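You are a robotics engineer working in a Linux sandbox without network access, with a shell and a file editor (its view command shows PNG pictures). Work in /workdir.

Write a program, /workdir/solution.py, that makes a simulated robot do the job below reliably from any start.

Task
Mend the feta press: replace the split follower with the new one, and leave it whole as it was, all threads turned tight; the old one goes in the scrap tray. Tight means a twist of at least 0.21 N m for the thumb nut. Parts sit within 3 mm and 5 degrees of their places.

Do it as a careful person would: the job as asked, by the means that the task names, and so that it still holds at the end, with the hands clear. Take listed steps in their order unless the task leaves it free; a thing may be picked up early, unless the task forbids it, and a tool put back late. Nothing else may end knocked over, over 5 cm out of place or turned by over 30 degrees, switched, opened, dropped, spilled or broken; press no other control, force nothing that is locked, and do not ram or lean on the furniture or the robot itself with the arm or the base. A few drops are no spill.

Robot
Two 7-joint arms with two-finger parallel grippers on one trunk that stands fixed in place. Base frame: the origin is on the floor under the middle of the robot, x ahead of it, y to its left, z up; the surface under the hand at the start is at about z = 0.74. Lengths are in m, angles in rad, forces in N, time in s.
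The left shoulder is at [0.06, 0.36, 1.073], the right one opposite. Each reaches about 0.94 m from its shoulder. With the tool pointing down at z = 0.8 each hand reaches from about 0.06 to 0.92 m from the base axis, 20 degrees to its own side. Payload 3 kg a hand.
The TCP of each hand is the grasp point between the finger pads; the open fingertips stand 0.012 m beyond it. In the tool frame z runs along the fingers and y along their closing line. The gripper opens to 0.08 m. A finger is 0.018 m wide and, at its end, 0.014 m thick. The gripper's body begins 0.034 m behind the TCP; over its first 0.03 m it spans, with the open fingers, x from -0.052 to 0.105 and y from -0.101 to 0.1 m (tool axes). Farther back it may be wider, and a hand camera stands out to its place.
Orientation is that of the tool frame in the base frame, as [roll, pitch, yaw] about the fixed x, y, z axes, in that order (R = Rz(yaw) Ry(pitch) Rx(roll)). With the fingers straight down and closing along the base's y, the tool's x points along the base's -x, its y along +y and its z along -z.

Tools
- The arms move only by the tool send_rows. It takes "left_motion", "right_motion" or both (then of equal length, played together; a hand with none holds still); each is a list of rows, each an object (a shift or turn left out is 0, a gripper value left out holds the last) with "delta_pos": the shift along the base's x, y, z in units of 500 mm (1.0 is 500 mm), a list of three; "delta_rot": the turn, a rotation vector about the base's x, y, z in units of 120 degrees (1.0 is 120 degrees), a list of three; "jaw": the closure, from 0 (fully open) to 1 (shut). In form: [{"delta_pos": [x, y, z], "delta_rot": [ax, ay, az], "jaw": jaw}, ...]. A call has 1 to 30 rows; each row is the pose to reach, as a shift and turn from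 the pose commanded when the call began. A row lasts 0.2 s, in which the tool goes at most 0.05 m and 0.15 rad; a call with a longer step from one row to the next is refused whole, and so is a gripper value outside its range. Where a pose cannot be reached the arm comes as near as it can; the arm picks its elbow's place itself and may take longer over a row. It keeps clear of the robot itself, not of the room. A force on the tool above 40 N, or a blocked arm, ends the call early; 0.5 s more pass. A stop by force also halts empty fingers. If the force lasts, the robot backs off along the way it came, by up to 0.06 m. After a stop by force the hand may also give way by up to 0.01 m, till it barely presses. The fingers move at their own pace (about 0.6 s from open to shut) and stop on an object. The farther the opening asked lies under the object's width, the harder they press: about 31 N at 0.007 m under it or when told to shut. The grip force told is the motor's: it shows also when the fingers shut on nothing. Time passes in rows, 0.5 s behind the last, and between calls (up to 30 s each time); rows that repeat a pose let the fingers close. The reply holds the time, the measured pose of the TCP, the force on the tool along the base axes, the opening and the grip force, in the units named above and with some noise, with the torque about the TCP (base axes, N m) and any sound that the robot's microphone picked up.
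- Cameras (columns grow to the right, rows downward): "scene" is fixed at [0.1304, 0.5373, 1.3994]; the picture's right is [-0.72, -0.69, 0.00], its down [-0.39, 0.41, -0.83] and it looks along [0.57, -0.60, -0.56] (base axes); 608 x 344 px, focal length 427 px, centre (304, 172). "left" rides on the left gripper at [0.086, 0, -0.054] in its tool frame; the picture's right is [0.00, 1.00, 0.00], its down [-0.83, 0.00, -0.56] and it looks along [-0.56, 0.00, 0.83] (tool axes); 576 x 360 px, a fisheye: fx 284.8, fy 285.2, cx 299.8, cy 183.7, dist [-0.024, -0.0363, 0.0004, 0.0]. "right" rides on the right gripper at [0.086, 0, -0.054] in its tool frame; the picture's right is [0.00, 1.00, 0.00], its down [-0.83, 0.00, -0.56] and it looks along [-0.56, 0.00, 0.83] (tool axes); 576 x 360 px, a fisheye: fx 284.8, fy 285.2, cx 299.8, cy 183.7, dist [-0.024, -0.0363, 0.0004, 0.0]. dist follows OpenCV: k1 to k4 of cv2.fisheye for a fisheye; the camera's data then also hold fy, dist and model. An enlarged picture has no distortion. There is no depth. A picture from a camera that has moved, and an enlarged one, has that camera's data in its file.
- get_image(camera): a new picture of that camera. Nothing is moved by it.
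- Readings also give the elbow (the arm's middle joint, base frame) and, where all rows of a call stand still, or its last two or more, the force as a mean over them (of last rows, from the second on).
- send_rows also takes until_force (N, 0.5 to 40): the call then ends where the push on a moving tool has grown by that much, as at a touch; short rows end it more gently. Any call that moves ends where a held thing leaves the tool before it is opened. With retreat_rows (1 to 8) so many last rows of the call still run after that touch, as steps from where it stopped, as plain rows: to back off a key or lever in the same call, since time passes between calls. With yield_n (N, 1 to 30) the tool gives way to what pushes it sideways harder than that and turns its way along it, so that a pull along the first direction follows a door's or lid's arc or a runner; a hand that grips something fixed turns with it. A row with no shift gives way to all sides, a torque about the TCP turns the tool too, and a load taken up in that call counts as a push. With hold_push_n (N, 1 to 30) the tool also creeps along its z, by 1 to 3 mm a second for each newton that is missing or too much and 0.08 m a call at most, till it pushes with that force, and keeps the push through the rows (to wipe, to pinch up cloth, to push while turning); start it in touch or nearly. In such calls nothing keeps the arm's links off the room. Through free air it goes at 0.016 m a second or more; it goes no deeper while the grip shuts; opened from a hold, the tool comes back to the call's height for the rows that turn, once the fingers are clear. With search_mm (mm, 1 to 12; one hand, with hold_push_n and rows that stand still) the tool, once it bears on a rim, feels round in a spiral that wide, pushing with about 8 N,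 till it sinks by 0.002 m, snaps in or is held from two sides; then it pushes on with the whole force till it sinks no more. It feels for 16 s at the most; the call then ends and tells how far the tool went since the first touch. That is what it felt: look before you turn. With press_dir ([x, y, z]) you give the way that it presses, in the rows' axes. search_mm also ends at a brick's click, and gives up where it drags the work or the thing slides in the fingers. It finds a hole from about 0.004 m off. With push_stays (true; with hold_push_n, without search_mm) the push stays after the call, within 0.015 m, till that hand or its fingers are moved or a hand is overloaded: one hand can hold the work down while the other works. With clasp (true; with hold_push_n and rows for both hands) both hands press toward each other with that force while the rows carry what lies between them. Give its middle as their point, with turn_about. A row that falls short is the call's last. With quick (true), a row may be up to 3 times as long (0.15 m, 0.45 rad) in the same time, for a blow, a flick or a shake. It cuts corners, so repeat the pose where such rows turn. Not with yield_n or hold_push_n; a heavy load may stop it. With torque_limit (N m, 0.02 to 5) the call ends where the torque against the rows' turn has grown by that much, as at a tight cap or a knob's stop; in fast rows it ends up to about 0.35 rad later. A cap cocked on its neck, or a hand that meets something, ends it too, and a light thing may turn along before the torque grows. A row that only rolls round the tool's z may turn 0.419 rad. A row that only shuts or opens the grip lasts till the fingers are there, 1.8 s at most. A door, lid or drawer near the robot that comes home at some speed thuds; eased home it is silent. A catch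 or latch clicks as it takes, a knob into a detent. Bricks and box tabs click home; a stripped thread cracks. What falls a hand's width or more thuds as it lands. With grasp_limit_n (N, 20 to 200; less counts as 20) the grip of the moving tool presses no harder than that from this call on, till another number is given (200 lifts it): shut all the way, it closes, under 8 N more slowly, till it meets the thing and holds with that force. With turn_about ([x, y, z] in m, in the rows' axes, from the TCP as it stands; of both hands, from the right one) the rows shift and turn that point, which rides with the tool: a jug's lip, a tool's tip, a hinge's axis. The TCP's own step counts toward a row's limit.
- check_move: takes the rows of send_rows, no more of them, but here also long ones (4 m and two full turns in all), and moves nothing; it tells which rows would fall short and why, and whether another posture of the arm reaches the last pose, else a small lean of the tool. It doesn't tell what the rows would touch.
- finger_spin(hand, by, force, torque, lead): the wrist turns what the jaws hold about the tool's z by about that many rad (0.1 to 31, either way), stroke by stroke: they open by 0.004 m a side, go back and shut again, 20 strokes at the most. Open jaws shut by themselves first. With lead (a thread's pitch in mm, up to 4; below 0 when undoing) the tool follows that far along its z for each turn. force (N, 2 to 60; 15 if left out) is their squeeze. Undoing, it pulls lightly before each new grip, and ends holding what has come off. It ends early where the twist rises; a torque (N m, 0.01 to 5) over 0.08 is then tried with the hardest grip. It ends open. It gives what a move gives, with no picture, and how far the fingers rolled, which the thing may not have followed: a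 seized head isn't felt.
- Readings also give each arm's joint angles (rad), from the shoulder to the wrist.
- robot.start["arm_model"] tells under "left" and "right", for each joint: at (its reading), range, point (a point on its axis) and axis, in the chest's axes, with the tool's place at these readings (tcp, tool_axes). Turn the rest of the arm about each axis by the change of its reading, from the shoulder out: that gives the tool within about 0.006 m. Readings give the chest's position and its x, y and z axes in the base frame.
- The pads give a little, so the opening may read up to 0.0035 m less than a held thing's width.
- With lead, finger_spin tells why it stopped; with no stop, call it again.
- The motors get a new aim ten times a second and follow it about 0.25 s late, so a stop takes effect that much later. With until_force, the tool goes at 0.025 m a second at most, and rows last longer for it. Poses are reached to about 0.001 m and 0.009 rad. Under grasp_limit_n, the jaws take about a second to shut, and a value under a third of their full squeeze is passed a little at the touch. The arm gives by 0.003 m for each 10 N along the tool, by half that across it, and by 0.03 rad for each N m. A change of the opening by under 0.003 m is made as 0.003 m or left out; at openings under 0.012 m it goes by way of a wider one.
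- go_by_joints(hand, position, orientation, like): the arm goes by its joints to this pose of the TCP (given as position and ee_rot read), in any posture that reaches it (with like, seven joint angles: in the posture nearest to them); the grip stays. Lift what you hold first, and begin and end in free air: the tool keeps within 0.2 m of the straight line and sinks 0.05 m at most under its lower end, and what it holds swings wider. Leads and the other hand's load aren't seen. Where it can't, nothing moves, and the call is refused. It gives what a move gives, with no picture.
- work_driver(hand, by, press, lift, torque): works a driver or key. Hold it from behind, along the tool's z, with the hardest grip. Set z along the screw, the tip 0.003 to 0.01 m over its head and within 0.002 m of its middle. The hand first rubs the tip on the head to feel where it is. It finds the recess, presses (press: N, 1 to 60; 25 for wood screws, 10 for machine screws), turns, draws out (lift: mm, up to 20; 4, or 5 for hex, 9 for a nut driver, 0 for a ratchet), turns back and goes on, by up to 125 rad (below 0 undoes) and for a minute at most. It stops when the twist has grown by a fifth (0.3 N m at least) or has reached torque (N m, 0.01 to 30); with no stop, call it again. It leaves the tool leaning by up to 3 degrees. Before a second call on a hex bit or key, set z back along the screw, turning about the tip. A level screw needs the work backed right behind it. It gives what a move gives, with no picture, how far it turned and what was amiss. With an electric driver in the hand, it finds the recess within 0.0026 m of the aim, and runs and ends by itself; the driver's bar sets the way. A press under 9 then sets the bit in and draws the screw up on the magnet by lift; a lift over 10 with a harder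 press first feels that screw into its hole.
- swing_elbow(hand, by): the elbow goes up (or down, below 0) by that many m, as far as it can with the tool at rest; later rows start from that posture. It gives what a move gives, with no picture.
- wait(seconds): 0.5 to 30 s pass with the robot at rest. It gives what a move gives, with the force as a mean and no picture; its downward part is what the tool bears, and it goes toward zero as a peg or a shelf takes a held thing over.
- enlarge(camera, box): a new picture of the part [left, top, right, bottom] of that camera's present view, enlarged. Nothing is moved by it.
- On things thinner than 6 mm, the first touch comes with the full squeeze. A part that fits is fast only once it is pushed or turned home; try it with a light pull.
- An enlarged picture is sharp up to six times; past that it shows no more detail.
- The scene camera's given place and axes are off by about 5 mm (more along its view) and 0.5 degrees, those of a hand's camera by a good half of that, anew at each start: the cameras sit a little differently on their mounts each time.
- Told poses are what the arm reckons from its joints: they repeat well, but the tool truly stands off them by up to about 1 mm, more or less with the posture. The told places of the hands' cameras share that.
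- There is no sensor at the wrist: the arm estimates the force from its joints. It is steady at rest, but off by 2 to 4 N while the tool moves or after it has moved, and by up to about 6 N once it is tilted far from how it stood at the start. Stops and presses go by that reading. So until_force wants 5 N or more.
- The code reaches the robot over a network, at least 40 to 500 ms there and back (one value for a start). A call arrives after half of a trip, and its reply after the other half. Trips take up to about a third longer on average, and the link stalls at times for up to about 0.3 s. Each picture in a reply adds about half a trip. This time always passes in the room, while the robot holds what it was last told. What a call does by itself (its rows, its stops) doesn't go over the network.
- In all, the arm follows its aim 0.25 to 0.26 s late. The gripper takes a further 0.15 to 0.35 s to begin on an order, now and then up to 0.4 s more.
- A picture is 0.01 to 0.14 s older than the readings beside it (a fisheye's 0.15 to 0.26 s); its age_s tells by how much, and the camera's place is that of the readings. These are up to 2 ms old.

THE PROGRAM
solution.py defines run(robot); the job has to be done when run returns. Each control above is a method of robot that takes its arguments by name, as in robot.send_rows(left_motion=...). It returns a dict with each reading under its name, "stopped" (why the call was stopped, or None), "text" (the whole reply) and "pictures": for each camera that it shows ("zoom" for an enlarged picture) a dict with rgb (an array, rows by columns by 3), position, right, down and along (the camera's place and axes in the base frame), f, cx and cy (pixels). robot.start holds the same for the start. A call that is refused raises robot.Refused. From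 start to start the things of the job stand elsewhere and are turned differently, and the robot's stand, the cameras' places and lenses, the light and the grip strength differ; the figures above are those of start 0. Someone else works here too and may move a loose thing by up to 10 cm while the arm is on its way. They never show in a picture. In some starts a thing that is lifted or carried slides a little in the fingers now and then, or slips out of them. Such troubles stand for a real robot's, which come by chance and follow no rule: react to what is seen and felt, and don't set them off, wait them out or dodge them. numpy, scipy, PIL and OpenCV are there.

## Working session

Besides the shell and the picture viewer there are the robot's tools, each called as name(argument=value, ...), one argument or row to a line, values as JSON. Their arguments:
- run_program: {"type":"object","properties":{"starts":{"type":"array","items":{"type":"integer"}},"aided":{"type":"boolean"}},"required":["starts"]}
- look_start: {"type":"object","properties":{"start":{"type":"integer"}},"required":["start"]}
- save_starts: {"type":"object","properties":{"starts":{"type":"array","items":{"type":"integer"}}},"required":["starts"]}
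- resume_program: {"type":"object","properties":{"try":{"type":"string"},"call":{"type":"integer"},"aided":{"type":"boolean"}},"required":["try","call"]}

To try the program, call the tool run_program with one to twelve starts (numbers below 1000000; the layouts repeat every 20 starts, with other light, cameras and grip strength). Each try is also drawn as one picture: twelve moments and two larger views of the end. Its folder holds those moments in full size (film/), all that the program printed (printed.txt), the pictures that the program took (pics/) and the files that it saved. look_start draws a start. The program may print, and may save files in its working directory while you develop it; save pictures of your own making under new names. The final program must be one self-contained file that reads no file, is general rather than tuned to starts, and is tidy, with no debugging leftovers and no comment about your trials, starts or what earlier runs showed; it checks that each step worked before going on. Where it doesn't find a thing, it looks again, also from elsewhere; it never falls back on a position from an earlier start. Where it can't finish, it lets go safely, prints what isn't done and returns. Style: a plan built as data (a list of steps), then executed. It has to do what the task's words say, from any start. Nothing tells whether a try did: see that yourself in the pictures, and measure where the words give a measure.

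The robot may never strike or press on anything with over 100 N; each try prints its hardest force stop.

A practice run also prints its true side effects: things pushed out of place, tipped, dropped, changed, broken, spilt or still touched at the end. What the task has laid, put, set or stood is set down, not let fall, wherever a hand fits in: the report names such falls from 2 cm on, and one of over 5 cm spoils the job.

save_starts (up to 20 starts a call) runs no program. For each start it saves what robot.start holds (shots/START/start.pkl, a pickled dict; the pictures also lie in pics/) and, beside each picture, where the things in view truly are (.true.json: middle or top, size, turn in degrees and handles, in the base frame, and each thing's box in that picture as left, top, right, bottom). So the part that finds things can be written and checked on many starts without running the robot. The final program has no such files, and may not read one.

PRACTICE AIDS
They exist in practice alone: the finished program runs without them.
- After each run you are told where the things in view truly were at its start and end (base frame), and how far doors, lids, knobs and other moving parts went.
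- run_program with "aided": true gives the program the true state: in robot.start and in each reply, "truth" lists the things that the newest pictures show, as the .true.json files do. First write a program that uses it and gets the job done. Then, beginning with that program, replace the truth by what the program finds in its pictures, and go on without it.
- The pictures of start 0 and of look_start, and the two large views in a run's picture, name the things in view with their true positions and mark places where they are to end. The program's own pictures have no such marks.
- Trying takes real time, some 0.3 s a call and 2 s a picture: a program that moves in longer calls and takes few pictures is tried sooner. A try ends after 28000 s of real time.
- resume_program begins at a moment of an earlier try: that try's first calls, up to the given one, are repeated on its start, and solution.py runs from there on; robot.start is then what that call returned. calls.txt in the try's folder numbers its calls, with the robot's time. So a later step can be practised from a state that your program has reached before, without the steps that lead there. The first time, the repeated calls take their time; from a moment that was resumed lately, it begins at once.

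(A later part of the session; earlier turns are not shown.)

```bash
cd /workdir && for d in runs/016_* runs/017_*; do echo "== $d: $(grep -h "DROP" $d/log.txt | awk '{printf "%s:%s_%s ", $1,$3,$4}')"; done; sed -n 965,1015p runs/017_start116/log.txt | cut -c1-200
```

```text
== runs/016_start100: 406.3:left_spacer 479.7:crossbar_[456.7, 592.4:new_follower 844.8:left_nut 
== runs/016_start101: 414.7:crossbar_[380.1, 509.3:new_follower 
== runs/016_start102: 211.1:left_nut 403.7:right_nut 551.5:crossbar_[503.1, 625.7:split_follower 718.9:new_follower 824.1:crossbar_[529.3, 
== runs/016_start103: 601.9:new_follower 
== runs/016_start104: 411.8:crossbar_[450.3, 474.4:split_follower 
== runs/016_start105: 226.4:left_nut 487.6:right_spacer 566.4:left_spacer 639.3:crossbar_[580.3, 
== runs/016_start106: 220.1:left_nut 505.8:crossbar_[411.6, 579.5:split_follower 
== runs/016_start107: 431.1:left_spacer 492.3:crossbar_[606.0, 591.0:new_follower 
== runs/016_start108: 425.8:right_spacer 542.9:crossbar_[408.7, 621.8:split_follower 697.5:new_follower 803.5:crossbar_[452.3, 
== runs/016_start109: 496.6:crossbar_[550.8, 619.7:new_follower 
== runs/017_start110: 440.1:right_nut 720.3:right_spacer 958.4:split_follower 1175.1:crossbar_[404.6, 
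== runs/017_start111: 
== runs/017_start112: 381.2:right_spacer 622.0:split_follower 
== runs/017_start113: 420.9:left_spacer 591.3:crossbar_[570.8, 
== runs/017_start114: 261.6:left_nut 648.2:right_spacer 817.0:left_spacer 
== runs/017_start115: 397.9:right_nut 572.7:left_spacer 935.8:crossbar_[544.2, 
== runs/017_start116: 203.4:left_nut 419.4:right_nut 515.0:left_spacer 712.5:split_follower 1082.6:right_spacer 1175.0:right_nut 1357.0:left_nut 
== runs/017_start117: 
== runs/017_start118: 232.2:left_nut 768.4:left_spacer 844.6:crossbar_[629.4, 955.4:new_follower 1150.1:right_spacer 
== runs/017_start119: 209.7:left_nut 403.7:right_nut 515.9:crossbar_[621.8, 
== runs/017_start120: 242.7:left_nut 446.2:right_nut 827.0:left_spacer 
== runs/017_start121: 356.5:right_spacer 444.7:crossbar_[549.0, 497.3:split_follower 
1543.2   #940 l n2  [622.7, 18.3, 924.1] y0.00 e [0.6, 0.2, -0.1] F [0.8, -0.6, -1.6] Tz 0.06 w29.3 j7 0.04 
1544.2   #941 l n2  [622.8, 18.3, 924.1] y0.00 e [0.7, 0.2, -0.1] F [0.6, -0.5, -1.4] Tz 0.05 w29.3 j7 0.04 
1545.3   #942 l n2  [622.2, 17.8, 924.6] y0.00 e [0.1, -0.3, 0.4] F [0.8, -0.2, -1.0] Tz -0.05 w29.3 j7 0.04 
1547.9   #943 l n10  [622.1, 18.6, 916.5] y0.00 e [-0.0, 0.5, 0.3] F [-0.3, 0.9, -0.6] Tz 0.04 w29.3 j7 0.04 
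1549.1   #944 l n0 o47 [622.2, 18.6, 916.6] y0.00 e [0.1, 0.5, 0.4] F [0.2, -0.2, 0.7] Tz 0.04 w47.3 j7 0.04 
1550.5   #945 l n4  [622.1, 18.6, 958.4] y0.00 e [-0.0, 0.5, 0.2] F [-1.6, -0.4, 1.4] Tz 0.16 w47.3 j7 0.06 
1550.5  GAUGE 286_l_left_nut OK 0.79/0.64 w0.27 [621.9, 19.3, 903.0] d [-0.5, 0.1, 0.6] yaw 0.0 tilt 0.9  TRUE d[-1.0, 0.3, 1.0] tilt 0
1552.1   #947 l n2 o51 [621.4, 19.4, 959.4] y0.00 e [-0.7, 0.1, 0.4] F [-0.7, -0.4, 0.7] Tz 0.06 w51.2 j7 0.06 
1552.1  GAUGE 287_l_left_nut OK 0.81/0.64 w0.26 [621.9, 19.3, 902.7] d [-0.0, 0.1, -0.3] yaw 0.0 tilt 0.7  TRUE d[-1.0, 0.4, 0.7] tilt 0
1555.0   #949 l n10  [621.7, 19.3, 917.0] y0.00 e [-0.4, -0.1, 0.3] F [0.7, 0.3, 0.6] Tz -0.02 w51.2 j7 0.04 
1555.0  GAUGE 288_l_left_nut OK 0.78/0.64 w0.31 [622.0, 19.6, 902.4] d [0.1, 0.3, -0.3] yaw 0.0 tilt 0.6  TRUE d[-1.0, 0.6, 0.4] tilt 0
1556.4   #951 l n2  [621.8, 19.3, 917.1] y0.00 e [-0.3, -0.3, 0.7] F [0.7, 0.3, 0.6] Tz -0.01 w51.2 j7 0.04 
1558.2   #952 l n3 o43 [621.9, 19.6, 916.8] y1.14 e [-0.2, -0.0, 0.4] F [1.1, 0.5, 0.3] Tz -0.04 w43.2 j7 1.13 
1558.2  GAUGE 289_l_left_nut OK 0.78/0.67 w0.30 [622.2, 19.9, 902.6] d [0.3, 0.3, 0.2] yaw 0.0 tilt 0.7  TRUE d[-0.7, 1.0, 0.6] tilt 0
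1562.1   #954 l n10 o0 [621.9, 19.3, 916.2] y-2.79 e [-0.2, -0.3, 0.6] F [0.4, 0.3, 1.1] Tz 0.05 w31.5 j7 -2.55 
1563.3   #955 l n0 o43 [621.9, 19.4, 916.1] y-2.79 e [-0.2, -0.2, 0.5] F [0.3, 0.5, 0.6] Tz 0.01 w42.5 j7 -2.55 
1566.2   #956 l n10 o43 [621.9, 19.6, 916.2] y0.94 e [-0.2, -0.0, 0.6] F [0.9, 0.4, 0.7] Tz 0.01 w42.5 j7 0.94 
1566.2  GAUGE 290_l_left_nut OK 0.81/0.66 w0.27 [620.9, 19.5, 902.3] d [-1.3, -0.5, -0.3] yaw 0.0 tilt 0.7  TRUE d[-1.1, 0.6, 0.3] tilt 0
1569.9   #958 l n10 o0 [622.1, 19.7, 915.6] y-2.98 e [0.0, 0.1, 0.8] F [0.6, -0.4, -0.9] Tz -0.09 w29.5 j7 -2.74 
1571.1   #959 l n0 o43 [622.1, 19.7, 915.6] y-2.98 e [0.0, 0.1, 0.8] F [-0.8, -0.7, -0.6] Tz -0.03 w43.5 j7 -2.73 
1573.9   #960 l n10 o43 [621.6, 19.2, 914.8] y0.92 e [-0.5, -0.4, -0.0] F [0.4, -0.9, 0.7] Tz -0.11 w43.5 j7 0.91 
1573.9  GAUGE 291_l_left_nut OK 0.80/0.68 w0.27 [621.0, 19.6, 900.9] d [0.1, 0.1, -1.5] yaw 0.0 tilt 0.8  TRUE d[-1.0, -0.3, -0.1] tilt 0
1578.7   #962 l n10 o0 [622.4, 19.7, 914.1] y-3.00 e [0.3, 0.1, 0.1] F [1.9, 0.6, 1.5] Tz 0.06 w29.3 j7 -2.75 
1579.7   #963 l n0 o43 [622.3, 19.6, 914.1] y-3.00 e [0.2, -0.0, 0.1] F [0.7, -0.1, 1.3] Tz 0.09 w43.2 j7 -2.75 
1582.5   #964 l n10 o43 [622.0, 19.9, 914.5] y0.92 e [-0.1, 0.3, 0.5] F [0.4, -0.2, -0.4] Tz 0.12 w43.2 j7 0.92 
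1582.5  GAUGE 292_l_left_nut OK 0.79/0.68 w0.27 [621.4, 19.5, 900.1] d [0.4, -0.0, -0.7] yaw 0.0 tilt 0.9  TRUE d[-0.5, 0.6, 0.1] tilt 0
1586.6   #966 l n10 o0 [621.9, 19.6, 913.6] y-3.00 e [-0.2, -0.0, 0.4] F [-2.2, 1.2, 1.2] Tz 0.01 w29.5 j7 -2.75 
1587.6   #967 l n0 o43 [621.9, 19.5, 913.6] y-3.00 e [-0.2, -0.1, 0.4] F [-1.6, -0.4, 0.4] Tz 0.03 w43.5 j7 -2.75 
1590.4   #968 l n10 o43 [622.0, 19.6, 914.1] y0.93 e [-0.1, -0.0, 0.9] F [-0.2, -0.4, 0.6] Tz 0.01 w43.5 j7 0.92 
1590.4  GAUGE 293_l_left_nut OK 0.80/0.70 w0.27 [621.0, 19.5, 899.4] d [-0.4, -0.0, -0.7] yaw 0.0 tilt 0.7  TRUE d[-1.0, 0.6, 0.4] tilt 0
1594.2   #970 l n10 o0 [622.0, 19.7, 912.8] y-3.00 e [-0.1, 0.1, 0.3] F [-1.3, 1.0, 1.9] Tz 0.08 w29.5 j7 -2.76 
1595.4   #971 l n0 o43 [622.0, 19.7, 912.8] y-3.00 e [-0.1, 0.1, 0.3] F [-0.5, 0.9, 1.4] Tz 0.1 w43.5 j7 -2.76 
1598.2   #972 l n10 o43 [622.0, 20.4, 912.3] y0.94 e [-0.1, 0.8, -0.2] F [1.2, 0.7, 0.5] Tz -0.02 w43.5 j7 0.92 
1598.2  GAUGE 294_l_left_nut OK 0.82/0.71 w0.27 [621.0, 19.7, 898.2] d [0.0, 0.2, -1.3] yaw 0.0 tilt 0.8  TRUE d[-1.0, 0.8, 0.2] tilt 0
1602.1   #974 l n10 o0 [621.8, 19.6, 911.7] y-2.99 e [-0.3, -0.0, 0.0] F [0.1, 0.9, 0.0] Tz 0.14 w29.3 j7 -2.75 
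1603.1   #975 l n0 o43 [621.8, 19.6, 911.7] y-2.99 e [-0.3, -0.0, 0.0] F [-0.4, 1.4, -0.2] Tz 0.1 w43.2 j7 -2.75 
1605.9   #976 l n10 o43 [622.1, 19.6, 912.1] y0.93 e [0.0, -0.0, 0.4] F [1.3, -0.3, 1.0] Tz -0.02 w43.2 j7 0.93 
1605.9  GAUGE 295_l_left_nut OK 0.80/0.68 w0.27 [621.3, 20.0, 898.2] d [0.3, 0.3, 0.0] yaw 0.0 tilt 0.8  TRUE d[-0.7, 1.1, 0.2] tilt 0
1609.9   #978 l n10 o0 [622.1, 19.7, 911.2] y-2.99 e [0.0, 0.1, 0.3] F [-2.5, -1.7, 0.5] Tz 0.0 w29.5 j7 -2.75 
1610.9   #979 l n0 o43 [622.1, 19.7, 911.2] y-2.99 e [0.0, 0.1, 0.3] F [-1.6, -1.2, 0.4] Tz 0.04 w43.2 j7 -2.75 
1613.9   #980 l n10 o43 [622.1, 19.7, 911.4] y0.93 e [0.0, 0.1, 0.5] F [-0.6, -0.3, 1.3] Tz 0.13 w43.2 j7 0.92 
1613.9  GAUGE 296_l_left_nut OK 0.80/0.68 w0.27 [620.3, 18.5, 896.4] d [-0.9, -1.5, -1.7] yaw 0.0 tilt 0.8  TRUE d[-1.6, -0.4, -0.6] tilt 0
1615.3   #982 l n2  [621.0, 18.8, 910.8] y0.93 e [0.1, -0.1, 0.6] F [-0.7, -1.1, 0.9] Tz 0.14 w43.2 j7 0.91 
1616.1   #983 l n0 o43 [621.0, 18.8, 910.8] y0.93 e [0.1, -0.1, 0.6] F [-0.7, -0.9, 1.0] Tz 0.16 w43.2 j7 0.91 
1617.3   #984 l n3  [620.7, 19.2, 950.1] y0.93 e [-0.2, 0.3, -0.1] F [-1.0, 0.8, -0.4] Tz 0.03 w43.2 j7 0.93 
1617.3 STEP tighten left nut
1618.4   #985 l n2  [620.6, 19.2, 955.5] y0.93 e [-0.3, 0.3, 0.5] F [0.3, 0.5, -1.0] Tz 0.06 w43.2 j7 0.93 
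1621.2   #986 l n8 o51 [620.3, 18.4, 955.2] y0.00 e [-0.1, -0.3, 0.2] F [-0.2, -0.4, 0.4] Tz -0.04 w51.2 j7 0.05 
1622.2   #987 l n2  [620.0, 18.6, 953.0] y0.00 e [-0.4, -0.1, 0.6] F [0.1, -0.5, 0.6] Tz -0.02 w51.2 j7 0.05 
1622.2  GAUGE 297_l_left_nut OK 0.80/0.64 w0.27 [620.8, 20.0, 897.5] d [0.4, 1.5, 1.1] yaw 0.0 tilt 0.8  TRUE d[-1.1, 1.0, 0.5] tilt 0
1625.1   #989 l n10  [621.1, 20.2, 912.1] y0.00 e [0.2, 0.2, 0.6] F [1.1, 0.1, 0.1] Tz -0.02 w51.2 j7 0.02 
```

```bash
cd /workdir && sed -n 782,850p runs/017_start116/log.txt | cut -c1-200; grep -n "WRING\|GAUGE" runs/017_start116/log.txt | tail -32 | cut -c1-220
```

```text
1229.4 STEP run_down right nut 0.0
1231.9   #763 r n2 o51 [402.8, -293.3, 795.6] y-0.00 e [0.6, 0.4, -0.4] F [0.9, 0.6, -0.3] Tz 0.04 w51.2 j7 0.78 
1231.9  GAUGE 238_r_right_nut OK 0.83/0.75 w0.27 [401.7, -294.2, 740.2] d [-0.4, -0.4, 0.2] yaw -70.3 tilt 0.7  TRUE d[-1.2, -0.1, 0.2] tilt 0
1234.8   #765 r n10  [402.6, -294.3, 754.0] y-0.00 e [0.8, -0.2, -0.2] F [0.9, 1.1, 0.7] Tz 0.17 w51.2 j7 1.07 
1234.8  GAUGE 239_r_right_nut OK 0.76/0.62 w0.36 [401.4, -293.9, 740.1] d [-0.3, 0.3, -0.1] yaw -70.3 tilt 0.7  TRUE d[-1.5, 0.1, 0.1] tilt 0
1236.1   #767 r n2  [402.1, -293.5, 753.9] y-0.00 e [0.6, 0.4, -0.2] F [0.9, 0.5, 0.9] Tz 0.13 w51.2 j7 1.07 
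1237.1   #768 r n2  [402.0, -293.5, 753.8] y-0.00 e [0.5, 0.4, -0.3] F [0.9, 0.5, 0.9] Tz 0.12 w51.2 j7 1.07 
1238.1   #769 r n2  [401.1, -294.7, 754.1] y-0.00 e [-0.4, -0.8, -0.0] F [1.0, 0.7, 0.8] Tz 0.03 w51.2 j7 1.11 
1239.8   #770 r n0 o0 [401.0, -294.7, 754.0] y-0.00 e [-0.5, -0.8, -0.1] F [1.0, 0.7, 0.8] Tz 0.09 w29.3 j7 1.11 
1241.0   #771 r n3  [401.2, -294.2, 769.0] y-0.00 e [-0.3, -0.3, -0.1] F [0.9, 1.5, -0.9] Tz 0.09 w29.3 j7 1.00 
1241.0  GAUGE 240_r_right_nut OK 0.74/0.47 w0.34 [402.1, -293.7, 754.8] d [0.5, 0.5, -0.4] yaw -70.3 tilt 0.6 grip [-0.8, 0.6, 14.3] TRUE d[-0.8, 0.3, -0.2] tilt 0
1244.0   #773 r n6  [401.2, -294.1, 957.2] y-0.00 e [-0.3, -0.2, 0.2] F [2.4, 0.3, -1.0] Tz -0.07 w29.3 j7 -0.27 
1246.4   #774 r n8  [576.5, -123.0, 957.9] y-0.00 e [-0.1, -0.3, 0.9] F [0.5, 0.8, -0.4] Tz 0.06 w29.3 j7 0.09 
1247.4   #775 r n2  [576.0, -123.2, 943.0] y-0.00 e [-0.6, -0.5, -0.0] F [0.8, 0.6, -1.1] Tz 0.19 w29.3 j7 0.07 
1247.4  GAUGE 241_r_right_stud OK 0.81/0.64 w0.08 [577.1, -122.7, 907.0] d [0.4, 0.0, 0.0] yaw -17.4 tilt 0.0  
1247.4  GAUGE 242_r_right_nut OK 0.72/0.49 w0.35 [576.8, -122.9, 929.1] d [-0.0, -0.2, 0.4] yaw -70.2 tilt 0.7 grip [-0.8, 0.3, 13.9] TRUE d[-1.1, 0.1, 0.1] tilt 0
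1248.9   #778 r n2  [576.4, -123.7, 924.4] y-0.00 e [0.1, -0.7, 0.4] F [1.0, 0.5, -0.8] Tz 0.17 w29.3 j7 0.04 
1249.9   #779 r n2  [575.8, -122.6, 924.2] y-0.00 e [-0.5, 0.4, 0.2] F [0.9, 0.4, -0.7] Tz 0.13 w29.3 j7 0.04 
1250.9   #780 r n2  [576.4, -123.7, 924.0] y-0.00 e [0.1, -0.7, -0.0] F [0.8, 0.5, -1.2] Tz 0.06 w29.3 j7 0.04 
1253.5   #781 r n10  [575.9, -123.1, 916.5] y-0.00 e [-0.4, -0.1, 0.5] F [-1.2, 3.1, 1.9] Tz 0.07 w29.3 j7 0.03 
1254.5   #782 r n0 o47 [576.1, -123.7, 915.7] y-0.00 e [-0.2, -0.7, -0.3] F [1.3, 1.3, 0.2] Tz 0.09 w47.3 j7 0.03 
1256.0   #783 r n4  [576.0, -123.4, 957.5] y-0.00 e [-0.3, -0.4, -0.5] F [1.8, 0.4, -0.6] Tz -0.04 w47.3 j7 0.09 
1256.0  GAUGE 243_r_right_nut OK 0.79/0.66 w0.28 [576.0, -123.0, 903.1] d [-0.6, -0.2, 0.5] yaw -70.2 tilt 0.8  TRUE d[-1.9, 0.0, 1.1] tilt 0
1257.5   #785 r n2 o51 [576.0, -123.1, 958.7] y-0.00 e [-0.2, -0.1, -0.4] F [1.5, 0.2, -0.5] Tz -0.02 w51.2 j7 0.09 
1257.5  GAUGE 244_r_right_nut OK 0.78/0.65 w0.28 [576.0, -122.9, 903.2] d [-0.0, 0.0, 0.1] yaw -70.2 tilt 0.7  TRUE d[-1.9, 0.1, 1.2] tilt 0
1260.4   #787 r n10  [576.6, -123.2, 916.9] y-0.00 e [0.5, -0.3, -0.3] F [0.8, 0.5, 2.1] Tz 0.21 w51.2 j7 0.03 
1260.4  GAUGE 245_r_right_nut OK 0.77/0.65 w0.35 [576.3, -122.7, 902.3] d [0.3, 0.2, -0.9] yaw -70.2 tilt 0.7  TRUE d[-1.6, 0.3, 0.3] tilt 0
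1261.7   #789 r n2  [576.5, -123.2, 916.1] y-0.00 e [0.1, -0.5, -0.2] F [1.1, 0.0, 1.4] Tz 0.2 w51.2 j7 0.03 
1264.3   #790 r n7 o43 [577.0, -122.8, 916.6] y2.78 e [0.6, -0.1, 0.3] F [1.2, 1.9, -0.5] Tz -0.01 w43.2 j7 -2.52 
1264.3  GAUGE 246_r_right_nut OK 0.75/0.68 w0.30 [577.5, -123.9, 902.7] d [1.2, -1.1, 0.4] yaw -70.2 tilt 0.7  TRUE d[-0.6, -0.9, 0.7] tilt 0
1268.2   #792 r n10 o0 [576.6, -124.2, 915.2] y-1.15 e [0.2, -1.5, -0.3] F [2.2, -1.5, -0.2] Tz 0.03 w31.5 j7 0.98 
1269.2   #793 r n0 o43 [577.1, -122.7, 915.2] y-1.15 e [0.7, 0.0, -0.3] F [1.3, 1.4, -0.3] Tz -0.05 w42.5 j7 0.98 
1270.2   #794 r n2  [576.5, -123.7, 915.3] y-1.15 e [-0.2, -0.2, -0.2] F [2.0, 1.1, 0.3] Tz 0.06 w42.5 j7 0.98 
1273.0   #795 r n10 o43 [576.8, -123.2, 915.8] y2.58 e [0.1, 0.3, 0.3] F [2.0, 0.6, 1.2] Tz 0.04 w42.5 j7 -2.39 
1273.0  GAUGE 247_r_right_nut OK 0.74/0.66 w0.32 [576.3, -124.3, 901.7] d [-1.2, -0.4, -1.0] yaw -70.2 tilt 0.8  TRUE d[0.2, -1.2, -0.3] tilt 0
1277.0   #797 r n10 o0 [575.9, -123.0, 914.8] y-1.35 e [-0.8, 0.5, 0.1] F [-0.5, 2.2, 1.5] Tz 0.07 w29.5 j7 1.17 
1278.0   #798 r n0 o43 [576.5, -123.9, 914.9] y-1.35 e [-0.2, -0.4, 0.2] F [0.6, 1.8, 1.4] Tz 0.08 w43.5 j7 1.17 
1280.8   #799 r n10 o43 [577.0, -123.7, 915.3] y2.57 e [0.3, -0.2, 0.6] F [1.2, 1.3, -1.1] Tz 0.03 w43.5 j7 -2.39 
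1280.8  GAUGE 248_r_right_nut OK 0.75/0.64 w0.32 [575.3, -124.0, 901.9] d [-0.9, 0.2, 0.2] yaw -70.2 tilt 0.9  TRUE d[-0.8, 0.0, 0.9] tilt 0
1284.9   #801 r n10 o0 [575.9, -122.9, 914.3] y-1.36 e [-0.8, 0.6, 0.3] F [1.4, 3.1, -0.5] Tz 0.09 w29.3 j7 1.17 
1285.9   #802 r n0 o43 [576.8, -123.9, 913.7] y-1.36 e [0.1, -0.4, -0.3] F [2.0, 1.4, -0.6] Tz 0.1 w43.2 j7 1.17 
1288.7   #803 r n10 o43 [577.4, -123.7, 913.4] y2.56 e [0.7, -0.2, -0.6] F [3.1, 0.2, -1.5] Tz 0.0 w43.2 j7 -2.39 
1288.7  GAUGE 249_r_right_nut OK 0.74/0.65 w0.32 [576.0, -124.4, 899.6] d [0.6, -0.3, -2.3] yaw -70.2 tilt 0.8  TRUE d[-0.1, -0.3, -0.4] tilt 0
1292.7   #805 r n10 o0 [576.0, -123.1, 912.6] y-1.37 e [-0.7, 0.4, -0.6] F [-0.7, 3.1, -1.2] Tz -0.03 w29.3 j7 1.19 
1293.9   #806 r n0 o43 [576.4, -123.8, 912.8] y-1.37 e [-0.3, -0.3, -0.4] F [0.8, 1.7, -1.3] Tz 0.03 w43.2 j7 1.18 
1296.7   #807 r n10 o43 [577.3, -123.7, 913.1] y2.56 e [0.6, -0.2, -0.1] F [0.7, 1.1, -0.8] Tz 0.14 w43.2 j7 -2.38 
1296.7  GAUGE 250_r_right_nut OK 0.73/0.64 w0.32 [575.9, -124.6, 899.1] d [-0.1, -0.3, -0.4] yaw -70.2 tilt 0.7  TRUE d[-0.2, -0.6, 0.1] tilt 0
1300.6   #809 r n10 o0 [576.0, -122.8, 912.4] y-1.37 e [-0.7, 0.7, -0.0] F [-1.2, -1.1, 0.2] Tz 0.08 w29.3 j7 1.18 
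1302.1   #810 r n0 o43 [576.1, -122.8, 912.4] y-1.37 e [-0.6, 0.7, -0.0] F [2.9, -0.6, 0.3] Tz 0.14 w43.2 j7 1.19 
1303.1   #811 r n2  [576.4, -123.8, 912.4] y-1.37 e [0.8, -0.2, -0.0] F [2.2, -0.3, 0.5] Tz 0.13 w43.2 j7 1.18 
1305.9   #812 r n10 o43 [576.2, -123.7, 912.3] y2.56 e [0.6, -0.1, -0.1] F [0.4, 1.1, 0.5] Tz 0.03 w43.2 j7 -2.39 
1305.9  GAUGE 251_r_right_nut OK 0.74/0.67 w0.31 [575.8, -124.3, 898.2] d [-0.1, 0.3, -1.0] yaw -70.2 tilt 0.7  TRUE d[-0.3, -0.3, 0.2] tilt 0
1309.6   #814 r n10 o0 [576.1, -124.1, 911.2] y-1.37 e [0.5, -0.5, -0.4] F [0.3, 0.0, 1.0] Tz 0.01 w29.3 j7 1.18 
1310.8   #815 r n0 o43 [576.1, -124.1, 911.3] y-1.37 e [0.5, -0.5, -0.3] F [1.0, 1.0, 1.0] Tz 0.04 w43.2 j7 1.17 
1313.9   #816 r n10 o43 [575.7, -124.1, 911.2] y2.55 e [0.1, -0.5, -0.4] F [3.3, 2.2, -1.0] Tz 0.15 w43.2 j7 -2.38 
1313.9  GAUGE 252_r_right_nut OK 0.75/0.67 w0.32 [575.1, -124.2, 897.9] d [-0.7, 0.1, -0.3] yaw -70.2 tilt 0.5  TRUE d[-1.0, -0.2, -0.1] tilt 0
1317.8   #818 r n10 o0 [575.6, -123.8, 910.6] y-1.37 e [-0.0, -0.2, -0.2] F [0.9, 0.1, -0.1] Tz 0.14 w29.5 j7 1.18 
1318.8   #819 r n0 o43 [575.6, -123.8, 910.6] y-1.37 e [-0.0, -0.2, -0.2] F [2.1, 0.3, -0.3] Tz 0.14 w43.2 j7 1.18 
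1321.6   #820 r n10 o43 [575.8, -123.5, 910.1] y2.55 e [0.2, 0.1, -0.7] F [1.3, 1.8, -1.0] Tz 0.02 w43.2 j7 -2.37 
1321.6  GAUGE 253_r_right_nut OK 0.73/0.66 w0.32 [575.5, -124.9, 897.0] d [0.4, -0.7, -0.9] yaw -70.2 tilt 0.7  TRUE d[-0.6, -0.9, 0.0] tilt 0
1325.4   #822 r n10 o0 [575.4, -123.5, 909.6] y-1.38 e [-0.2, 0.1, -0.5] F [0.9, 0.1, 0.7] Tz 0.19 w29.5 j7 1.18 
1326.4   #823 r n0 o43 [575.5, -123.5, 909.7] y-1.38 e [-0.1, 0.1, -0.4] F [1.5, 0.5, 0.7] Tz 0.15 w43.2 j7 1.18 
1329.2   #824 r n10 o43 [576.0, -123.7, 909.7] y2.55 e [0.4, -0.1, -0.4] F [1.1, 1.2, -1.3] Tz 0.01 w43.2 j7 -2.38 
1329.2  GAUGE 254_r_right_nut OK 0.73/0.64 w0.31 [576.1, -125.4, 896.0] d [0.5, -0.5, -1.0] yaw -70.2 tilt 0.6  TRUE d[1.0, -1.4, -0.0] tilt 0
1332.5   #826 r n8 o0 [575.4, -123.8, 909.4] y-0.62 e [-0.2, -0.2, -0.0] F [-2.6, -2.0, 1.0] Tz 0.0 w29.5 j7 0.49 
1334.2   #827 r n0 o43 [575.4, -123.8, 909.4] y-0.62 e [-0.2, -0.2, -0.0] F [0.9, 0.4, 1.0] Tz 0.05 w43.2 j7 0.49 
1335.2   #828 r n2  [575.4, -123.9, 909.4] y-0.62 e [0.6, 0.3, -0.0] F [0.8, 0.4, 0.8] Tz 0.09 w43.2 j7 0.49 
1336.4   #829 r n3  [574.8, -124.4, 949.4] y-0.62 e [0.0, -0.2, -0.0] F [0.8, -0.2, -0.8] Tz 0.04 w43.2 j7 0.52 
1336.4 STEP run_down left nut 0.0012
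973:1552.1  GAUGE 287_l_left_nut OK 0.81/0.64 w0.26 [621.9, 19.3, 902.7] d [-0.0, 0.1, -0.3] yaw 0.0 tilt 0.7  TRUE d[-1.0, 0.4, 0.7] tilt 0
975:1555.0  GAUGE 288_l_left_nut OK 0.78/0.64 w0.31 [622.0, 19.6, 902.4] d [0.1, 0.3, -0.3] yaw 0.0 tilt 0.6  TRUE d[-1.0, 0.6, 0.4] tilt 0
978:1558.2  GAUGE 289_l_left_nut OK 0.78/0.67 w0.30 [622.2, 19.9, 902.6] d [0.3, 0.3, 0.2] yaw 0.0 tilt 0.7  TRUE d[-0.7, 1.0, 0.6] tilt 0
982:1566.2  GAUGE 290_l_left_nut OK 0.81/0.66 w0.27 [620.9, 19.5, 902.3] d [-1.3, -0.5, -0.3] yaw 0.0 tilt 0.7  TRUE d[-1.1, 0.6, 0.3] tilt 0
986:1573.9  GAUGE 291_l_left_nut OK 0.80/0.68 w0.27 [621.0, 19.6, 900.9] d [0.1, 0.1, -1.5] yaw 0.0 tilt 0.8  TRUE d[-1.0, -0.3, -0.1] tilt 0
990:1582.5  GAUGE 292_l_left_nut OK 0.79/0.68 w0.27 [621.4, 19.5, 900.1] d [0.4, -0.0, -0.7] yaw 0.0 tilt 0.9  TRUE d[-0.5, 0.6, 0.1] tilt 0
994:1590.4  GAUGE 293_l_left_nut OK 0.80/0.70 w0.27 [621.0, 19.5, 899.4] d [-0.4, -0.0, -0.7] yaw 0.0 tilt 0.7  TRUE d[-1.0, 0.6, 0.4] tilt 0
998:1598.2  GAUGE 294_l_left_nut OK 0.82/0.71 w0.27 [621.0, 19.7, 898.2] d [0.0, 0.2, -1.3] yaw 0.0 tilt 0.8  TRUE d[-1.0, 0.8, 0.2] tilt 0
1002:1605.9  GAUGE 295_l_left_nut OK 0.80/0.68 w0.27 [621.3, 20.0, 898.2] d [0.3, 0.3, 0.0] yaw 0.0 tilt 0.8  TRUE d[-0.7, 1.1, 0.2] tilt 0
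1006:1613.9  GAUGE 296_l_left_nut OK 0.80/0.68 w0.27 [620.3, 18.5, 896.4] d [-0.9, -1.5, -1.7] yaw 0.0 tilt 0.8  TRUE d[-1.6, -0.4, -0.6] tilt 0
1014:1622.2  GAUGE 297_l_left_nut OK 0.80/0.64 w0.27 [620.8, 20.0, 897.5] d [0.4, 1.5, 1.1] yaw 0.0 tilt 0.8  TRUE d[-1.1, 1.0, 0.5] tilt 0
1016:1625.1  GAUGE 298_l_left_nut OK 0.79/0.68 w0.31 [620.9, 20.0, 897.0] d [0.2, 0.0, -0.5] yaw 0.0 tilt 0.6  TRUE d[-1.0, 1.0, -0.0] tilt 0
1019:1628.2  GAUGE 299_l_left_nut OK 0.81/0.70 w0.30 [620.9, 19.5, 897.3] d [-0.0, -0.6, 0.3] yaw 0.0 tilt 0.7  TRUE d[-1.0, 0.5, 0.3] tilt 0
1064:1672.4  WRING 0.01 [([0.598, -0.051, 0.828], -107.0), ([0.621, 0.02, 0.904], 177.0), ([0.576, -0.123, 0.904], 123.0)]
1066:1674.8  GAUGE 300_l_left_nut OK 0.76/0.64 w0.30 [619.6, 20.2, 895.6] d [-1.3, 0.8, -1.7] yaw 0.0 tilt 0.8  TRUE d[-1.3, 0.3, -0.4] tilt 0
1113:1719.2  WRING -0.08 [([0.598, -0.051, 0.828], -107.0), ([0.62, 0.02, 0.904], -5.0), ([0.576, -0.123, 0.904], 123.0)]
1115:1721.8  GAUGE 301_l_left_nut OK 0.77/0.62 w0.30 [618.4, 20.6, 895.8] d [-1.2, 0.4, 0.2] yaw 0.0 tilt 0.9  TRUE d[-1.5, 0.7, -0.2] tilt 0
1160:1765.4  WRING 0.05 [([0.598, -0.051, 0.828], -107.0), ([0.62, 0.021, 0.903], 176.0), ([0.576, -0.123, 0.904], 123.0)]
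1162:1768.4  GAUGE 302_l_left_nut OK 0.79/0.69 w0.27 [618.9, 20.9, 894.5] d [0.5, 0.3, -1.2] yaw 0.0 tilt 0.6  TRUE d[-1.1, -0.0, -0.5] tilt 0
1207:1812.7  WRING 0.17 [([0.598, -0.051, 0.828], -107.0), ([0.62, 0.021, 0.902], -15.0), ([0.576, -0.123, 0.904], 123.0)]
1209:1815.4  GAUGE 303_l_left_nut OK 0.76/0.65 w0.29 [619.3, 21.3, 894.2] d [0.5, 0.4, -0.3] yaw 0.0 tilt 0.6  TRUE d[-0.6, 0.4, 0.2] tilt 0
1220:1829.9  WRING 0.36 [([0.598, -0.05, 0.828], -107.0), ([0.62, 0.021, 0.902], -39.0), ([0.576, -0.122, 0.904], 123.0)]
1222:1831.0  GAUGE 304_l_left_nut OK 0.75/0.62 w0.29 [619.1, 21.6, 894.4] d [-0.3, 0.2, 0.2] yaw 0.0 tilt 0.7  TRUE d[-0.8, 0.6, 0.4] tilt 0
1232:1844.4  WRING 0.44 [([0.598, -0.05, 0.828], -107.0), ([0.62, 0.021, 0.902], -51.0), ([0.576, -0.122, 0.904], 124.0)]
1239:1854.7  GAUGE 305_r_right_nut OK 0.81/0.69 w0.29 [574.3, -121.7, 895.9] d [-0.0, -0.1, -0.1] yaw -17.4 tilt 0.8  TRUE d[-1.6, 0.3, -0.1] tilt 0
1241:1857.6  GAUGE 306_r_right_nut OK 0.75/0.62 w0.35 [574.4, -121.7, 895.6] d [0.1, 0.0, -0.2] yaw -17.4 tilt 0.6  TRUE d[-1.5, 0.4, -0.4] tilt 0
1244:1861.6  GAUGE 307_r_right_nut OK 0.75/0.65 w0.30 [575.0, -122.0, 895.4] d [0.7, -0.3, -0.3] yaw -17.4 tilt 0.7  TRUE d[-1.0, 0.1, -0.6] tilt 0
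1259:1879.8  WRING 0.47 [([0.598, -0.051, 0.828], -108.0), ([0.622, 0.02, 0.902], -50.0), ([0.575, -0.122, 0.903], 96.0)]
1261:1881.3  GAUGE 308_r_right_nut OK 0.69/0.61 w0.32 [575.0, -123.2, 895.6] d [-0.1, -1.2, 0.3] yaw -17.4 tilt 0.9  TRUE d[-0.1, -1.1, 0.6] tilt 0
1269:1893.6  WRING 0.21 [([0.599, -0.051, 0.828], -108.0), ([0.622, 0.02, 0.902], -50.0), ([0.575, -0.123, 0.903], 93.0)]
1271:1894.8  GAUGE 309_r_right_nut OK 0.75/0.64 w0.35 [574.8, -123.2, 895.7] d [-0.1, 0.0, 0.1] yaw -17.4 tilt 0.9  TRUE d[-0.2, -0.1, 0.7] tilt 0
1287:1913.7  WRING 0.47 [([0.598, -0.052, 0.828], -109.0), ([0.622, 0.019, 0.902], -49.0), ([0.575, -0.123, 0.903], 79.0)]
```

```bash
cd /workdir && cat runs/017_start113/printed.txt; grep -n "DROP crossbar" runs/017_start113/log.txt; awk '/DROP crossbar/{f=1} f' runs/017_start113/log.txt | head -70 | cut -c1-260
```

```text
DROP left spacer [571.0, 209.0, 958.0]
Trouble: the left spacer has slipped from the left hand
Trouble: the left hand was stopped: the hand fell short of its aim
Trouble: the left hand was stopped: the hand fell short of its aim
DROP crossbar [571.0, 132.0, 960.0]
Trouble: the crossbar has slipped from the left hand
Trouble: the fingers did not get round the crossbar
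Trouble: the fingers did not get round the crossbar
Trouble: the fingers did not get round the crossbar
Trouble: the fingers did not get round the crossbar
Trouble: the fingers did not get round the crossbar
Trouble: the fingers did not get round the crossbar
Trouble: the fingers did not get round the crossbar
Trouble: the fingers did not get round the crossbar
Not done: take off the crossbar; put the split follower in the scrap tray; put the new follower in the hoop; centre the follower and the hoop on the base; put the crossbar back; put the left spacer back; put the right spacer back; screw on the right thumb nut; screw on the left thumb nut; tighten the left thumb nut; tighten the right thumb nut; take the hands away.
353: 591.3 DROP crossbar [570.8, 132.1, 959.8]
 591.3 DROP crossbar [570.8, 132.1, 959.8]
 591.3    HEARD ['heard: thud']
 592.6   #347 l n0 o39 [570.6, 132.0, 959.8] y-1.56 e [0.3, 0.0, -0.2] F [0.0, -0.1, 1.0] Tz 0.13 w39.4 j7 -1.09 
 595.3 TROUBLE Trouble('the crossbar has slipped from the left hand') 
 595.3 STEP recover
 598.2   #351 l n2 o43 [570.6, 132.1, 959.7] y-1.56 e [0.3, 0.1, -0.3] F [0.0, 0.0, 0.9] Tz 0.12 w42.9 j7 -1.09 
 601.5   #352 l n13  [574.8, 134.1, 963.4] y0.00 e [-0.1, -0.1, 0.4] F [-0.2, -0.4, 0.8] Tz 0.1 w42.9 j7 0.44 
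 601.5  GAUGE 098_l_crossbar FAIL 0.35/0.14 w0.05 [589.6, 135.1, 861.2] d [14.7, 0.9, 2.2] yaw -0.4 tilt 0.6  TRUE d[142.6, 3.1, 117.2] tilt 162
 604.1   #354 l n4 o80 [510.0, 131.6, 1015.2] y0.00 e [-0.1, -0.3, 0.2] F [0.4, -0.1, 0.4] Tz -0.04 w79.7 j7 0.46 
 604.1  GAUGE 100_l_crossbar OK 0.90/0.59 w0.21 [445.9, 133.6, 741.3] d [0.5, 1.1, -1.4] yaw 0.7 tilt 1.4  TRUE d[-1.3, 1.5, -2.7] tilt 162
 604.1  SEEK 099_l_seek_crossbar True [445.9, 133.6, 741.3] cpu 8.9
 615.0   #357 l n4  [415.2, 133.7, 963.3] y0.00 e [-0.5, 0.2, 0.3] F [0.5, 0.0, 2.1] Tz 0.16 w79.7 j7 0.51 
 615.0  GAUGE 101_l_crossbar OK 0.90/0.71 w0.26 [449.9, 132.6, 744.2] d [4.0, -0.9, 3.0] yaw 0.6 tilt 20.6  TRUE d[0.1, 0.2, -0.3] tilt 162
 620.5   #359 l n16 o52 [443.8, 131.8, 954.9] y-1.54 e [-0.2, -0.0, -0.1] F [-2.3, -2.3, 0.4] Tz 0.18 w51.8 j7 -1.69 
 625.6   #360 l n22  [444.1, 131.8, 848.0] y-1.54 e [0.1, -0.0, 0.0] F [-1.0, -0.7, 2.4] Tz 0.39 w51.8 j7 -2.13 
 628.3   #361 l n10  [444.4, 132.0, 804.6] y-1.54 e [0.4, 0.2, 0.4] F [-0.7, -0.7, 1.9] Tz 0.34 w51.8 j7 -2.31 
 628.3  GAUGE 102_l_crossbar OK 0.85/0.67 w0.14 [449.4, 132.5, 744.8] d [-0.5, -0.1, 0.6] yaw 0.5 tilt 18.1  TRUE d[-0.1, 0.4, 0.4] tilt 162
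 630.0   #363 l n9  [444.3, 131.0, 802.7] y-1.55 e [0.0, 0.0, 0.0] F [-0.8, -0.2, 1.5] Tz 0.2 w51.8 j7 -2.34 STOP stopped in row 3 (left hand): the force on the tool changed by as much as was asked; the commanded pose now lies on the row's line, as far along a
 631.1   #364 l n2  [444.1, 131.8, 832.6] y-1.55 e [-0.2, 0.8, -0.1] F [-1.0, 0.2, 2.0] Tz 0.06 w51.8 j7 -2.21 
 633.7   #365 l n5  [443.7, 132.4, 955.3] y-1.55 e [-0.6, 1.4, 0.3] F [0.0, -0.5, 1.2] Tz 0.13 w51.8 j7 -1.70 
 636.2   #366 l n8 o52 [443.7, 133.3, 954.8] y-1.56 e [-0.4, 1.0, -0.2] F [-0.9, 1.6, 1.2] Tz 0.09 w51.8 j7 -0.64 
 641.3   #367 l n22  [443.5, 132.6, 848.0] y-1.56 e [-0.6, 0.3, -0.1] F [0.0, 0.3, 2.6] Tz 0.36 w51.8 j7 -0.50 
 644.0   #368 l n10  [443.7, 132.7, 805.2] y-1.56 e [-0.4, 0.4, 0.9] F [-1.2, 0.3, 3.3] Tz 0.22 w51.8 j7 -0.43 
 644.0  GAUGE 103_l_crossbar OK 0.84/0.71 w0.27 [449.2, 132.8, 743.7] d [-0.1, 0.3, -1.1] yaw 0.5 tilt 16.4  TRUE d[-0.1, 0.7, -0.6] tilt 162
 645.7   #370 l n9  [444.2, 132.8, 804.1] y-1.55 e [0.0, 0.0, 0.0] F [-2.3, 0.7, 5.4] Tz 0.02 w51.8 j7 -0.42 STOP stopped in row 3 (left hand): the force on the tool changed by as much as was asked; the commanded pose now lies on the row's line, as far along a
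 646.8   #371 l n2  [444.2, 133.4, 834.0] y-1.55 e [0.0, 0.6, -0.1] F [0.2, 0.9, 1.3] Tz 0.04 w51.8 j7 -0.48 
 649.7   #372 l n5 o52 [444.3, 132.8, 954.4] y-1.56 e [-0.1, 0.1, -0.6] F [-1.5, -0.2, 0.9] Tz 0.04 w51.8 j7 -0.65 
 654.8   #373 l n22  [444.1, 133.5, 847.2] y-1.56 e [-0.3, 0.8, -0.9] F [-0.4, 0.2, 2.4] Tz 0.27 w51.8 j7 -0.51 
 657.5   #374 l n10  [444.3, 133.3, 806.8] y-1.57 e [0.0, 0.0, 0.0] F [-0.7, 0.4, 2.9] Tz 0.2 w51.8 j7 -0.45 STOP stopped in row 10 (left hand): the force on the tool changed by as much as was asked; the commanded pose now lies on the row's line, as far along 
 658.6   #375 l n2  [444.0, 134.1, 836.9] y-1.57 e [-0.3, 0.8, 0.1] F [-1.1, 0.0, 1.0] Tz -0.04 w51.8 j7 -0.49 
 661.2   #376 l n4  [444.2, 134.2, 955.0] y-1.57 e [-0.1, 0.9, -0.0] F [-2.5, 0.7, 2.2] Tz -0.02 w51.8 j7 -0.65 
 663.7   #377 l n8 o52 [444.2, 133.5, 955.5] y-1.56 e [-0.2, 0.8, 0.5] F [-1.1, 0.0, 2.1] Tz 0.09 w51.8 j7 -1.71 
 668.8   #378 l n22  [444.6, 133.0, 848.5] y-1.56 e [0.2, 0.3, 0.5] F [-1.4, -1.6, 3.0] Tz 0.33 w51.8 j7 -2.11 
 671.5   #379 l n10  [444.6, 133.2, 804.4] y-1.56 e [0.2, 0.5, 0.2] F [0.5, -1.6, 2.3] Tz 0.3 w51.8 j7 -2.30 
 671.5  GAUGE 104_l_crossbar OK 0.87/0.65 w0.13 [449.0, 132.7, 744.6] d [-0.2, -0.0, 1.0] yaw 0.4 tilt 15.8  TRUE d[-0.2, 0.7, 0.3] tilt 163
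 673.1   #381 l n9  [444.5, 133.1, 803.5] y-1.56 e [0.0, 0.0, 0.0] F [-0.8, -0.2, 0.7] Tz 0.15 w51.8 j7 -2.30 STOP stopped in row 2 (left hand): the force on the tool changed by as much as was asked; the commanded pose now lies on the row's line, as far along 
 674.2   #382 l n2  [444.3, 133.2, 833.3] y-1.56 e [-0.2, 0.1, -0.2] F [-0.6, -0.8, -0.2] Tz 0.09 w51.8 j7 -2.17 
 677.4   #383 l n5  [444.3, 133.4, 954.8] y-1.56 e [-0.2, 0.3, -0.2] F [-0.9, -0.1, 1.1] Tz 0.21 w51.8 j7 -1.71 
 679.9   #384 l n8 o52 [443.7, 132.6, 954.8] y-1.56 e [-0.6, 0.0, -0.2] F [-1.6, -0.2, -0.4] Tz -0.03 w51.8 j7 -0.64 
 685.0   #385 l n22  [444.3, 132.2, 847.6] y-1.56 e [-0.0, -0.4, -0.5] F [-0.4, -0.5, 1.5] Tz 0.26 w51.8 j7 -0.48 
 687.7   #386 l n10  [443.9, 132.8, 804.3] y-1.56 e [-0.4, 0.2, -0.0] F [-1.6, 1.1, 3.3] Tz 0.19 w51.8 j7 -0.41 
 687.7  GAUGE 105_l_crossbar OK 0.83/0.71 w0.27 [448.9, 132.7, 743.7] d [-0.0, -0.0, -0.9] yaw 0.4 tilt 15.3  TRUE d[-0.2, 0.7, -0.5] tilt 163
 689.4   #388 l n9  [443.7, 132.6, 803.4] y-1.56 e [0.0, 0.0, 0.0] F [-1.6, 0.5, 2.6] Tz -0.01 w51.8 j7 -0.40 STOP stopped in row 3 (left hand): the force on the tool changed by as much as was asked; the commanded pose now lies on the row's line, as far along 
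 690.5   #389 l n2  [444.4, 132.8, 833.5] y-1.56 e [0.7, 0.2, 0.1] F [-1.0, -0.3, 0.4] Tz -0.14 w51.8 j7 -0.46 
 693.8   #390 l n5  [443.9, 132.9, 954.8] y-1.56 e [0.2, 0.3, -0.2] F [-0.5, -0.1, 1.0] Tz -0.06 w51.8 j7 -0.64 
 695.7   #391 l n5 o52 [444.4, 133.1, 954.4] y-1.56 e [-0.0, 0.5, -0.6] F [-1.0, 0.0, 1.0] Tz 0.05 w51.8 j7 -1.06 
 700.8   #392 l n22  [444.6, 132.6, 845.9] y-1.56 e [0.2, -0.0, -0.2] F [-1.6, -0.1, 1.8] Tz 0.17 w51.8 j7 -1.00 
 703.5   #393 l n10  [444.8, 132.9, 801.1] y-1.56 e [0.4, 0.3, -0.4] F [-0.4, 0.5, 1.8] Tz 0.2 w51.8 j7 -0.96 
 703.5  GAUGE 106_l_crossbar OK 0.86/0.59 w0.23 [448.3, 132.6, 745.0] d [-0.6, -0.2, 1.2] yaw 0.1 tilt 11.9  TRUE d[-0.4, 0.4, 0.8] tilt 163
 705.4   #395 l n9  [445.3, 132.6, 795.7] y-1.57 e [0.0, 0.0, 0.0] F [-0.8, -0.3, 3.8] Tz -0.06 w51.8 j7 -0.95 STOP stopped in row 3 (left hand): the force on the tool changed by as much as was asked; the commanded pose now lies on the row's line, as far along
 706.5   #396 l n2  [444.8, 132.3, 824.7] y-1.57 e [-0.5, -0.3, -1.0] F [-0.8, 0.3, 0.4] Tz -0.14 w51.8 j7 -0.98 
 706.5 TROUBLE Trouble('the fingers did not get round the crossbar') 
 706.5 STEP recover
 709.6   #398 l n5 o52 [444.5, 132.5, 954.6] y-1.57 e [-0.8, -0.1, -0.4] F [-1.5, -0.4, 1.4] Tz 0.04 w51.8 j7 -1.06 
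 713.5   #399 l n13 o80 [388.1, 132.2, 1014.6] y0.00 e [-0.2, -0.4, -0.4] F [-0.5, -0.5, 1.3] Tz 0.09 w79.7 j7 0.45 
 713.5  GAUGE 108_l_crossbar OK 0.92/0.77 w0.26 [450.3, 133.1, 744.4] d [0.2, 0.5, 1.0] yaw 0.7 tilt 21.3  TRUE d[0.4, 0.9, -0.1] tilt 163
 713.5  SEEK 107_l_seek_crossbar True [450.3, 133.1, 744.4] cpu 9.6
 725.0   #402 l n3  [416.2, 133.2, 962.6] y0.00 e [-1.2, 0.3, -0.4] F [-0.8, 0.4, 1.3] Tz -0.01 w79.7 j7 0.45 
 725.0  GAUGE 109_l_crossbar OK 0.91/0.76 w0.26 [450.1, 133.3, 744.5] d [-0.2, 0.1, 0.0] yaw 0.6 tilt 20.5  TRUE d[0.3, 1.0, -0.1] tilt 163
 731.2   #404 l n16 o52 [443.7, 133.3, 955.1] y-1.55 e [-0.5, 0.5, 0.1] F [-1.2, -1.4, 1.8] Tz 0.09 w51.8 j7 -1.72 
 736.3   #405 l n22  [443.7, 132.8, 847.6] y-1.55 e [-0.5, 0.0, -0.4] F [-1.0, 0.2, 2.2] Tz 0.24 w51.8 j7 -2.11 
 739.0   #406 l n10  [443.9, 132.8, 804.1] y-1.55 e [-0.3, 0.0, -0.1] F [0.1, -0.8, 2.5] Tz 0.45 w51.8 j7 -2.29 
 739.0  GAUGE 110_l_crossbar OK 0.88/0.71 w0.14 [449.2, 132.6, 744.8] d [-0.9, -0.6, 0.3] yaw 0.4 tilt 17.1  TRUE d[-0.1, 0.6, 0.4] tilt 163
 740.7   #408 l n9  [443.8, 132.9, 802.5] y-1.56 e [0.0, 0.0, 0.0] F [-1.9, -1.6, 2.8] Tz 0.19 w51.8 j7 -2.30 STOP stopped in row 3 (left hand): the force on the tool changed by as much as was asked; the commanded pose now lies on the row's line, as far along 
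 741.9   #409 l n2  [443.9, 133.3, 832.6] y-1.56 e [0.1, 0.4, 0.1] F [-1.0, -0.4, 2.8] Tz 0.14 w51.8 j7 -2.17 
 745.4   #410 l n5  [443.3, 132.8, 954.5] y-1.56 e [-0.5, -0.1, -0.5] F [-1.1, -0.9, 1.1] Tz 0.1 w51.8 j7 -1.72 
 747.9   #411 l n8 o52 [444.0, 132.1, 955.2] y-1.56 e [-0.2, -0.4, 0.2] F [-0.9, 0.9, 1.0] Tz 0.04 w51.8 j7 -0.64 
 753.0   #412 l n22  [444.1, 132.0, 848.2] y-1.56 e [-0.1, -0.5, 0.1] F [-1.4, 0.3, 1.1] Tz 0.18 w51.8 j7 -0.48 
 755.8   #413 l n10  [443.7, 132.3, 804.7] y-1.56 e [-0.5, -0.2, 0.4] F [-3.1, 2.9, 5.4] Tz 0.19 w51.8 j7 -0.40 
 755.8  GAUGE 111_l_crossbar OK 0.80/0.69 w0.27 [449.0, 132.5, 743.7] d [-0.2, -0.1, -1.1] yaw 0.4 tilt 16.2  TRUE d[-0.2, 0.4, -0.7] tilt 163
```

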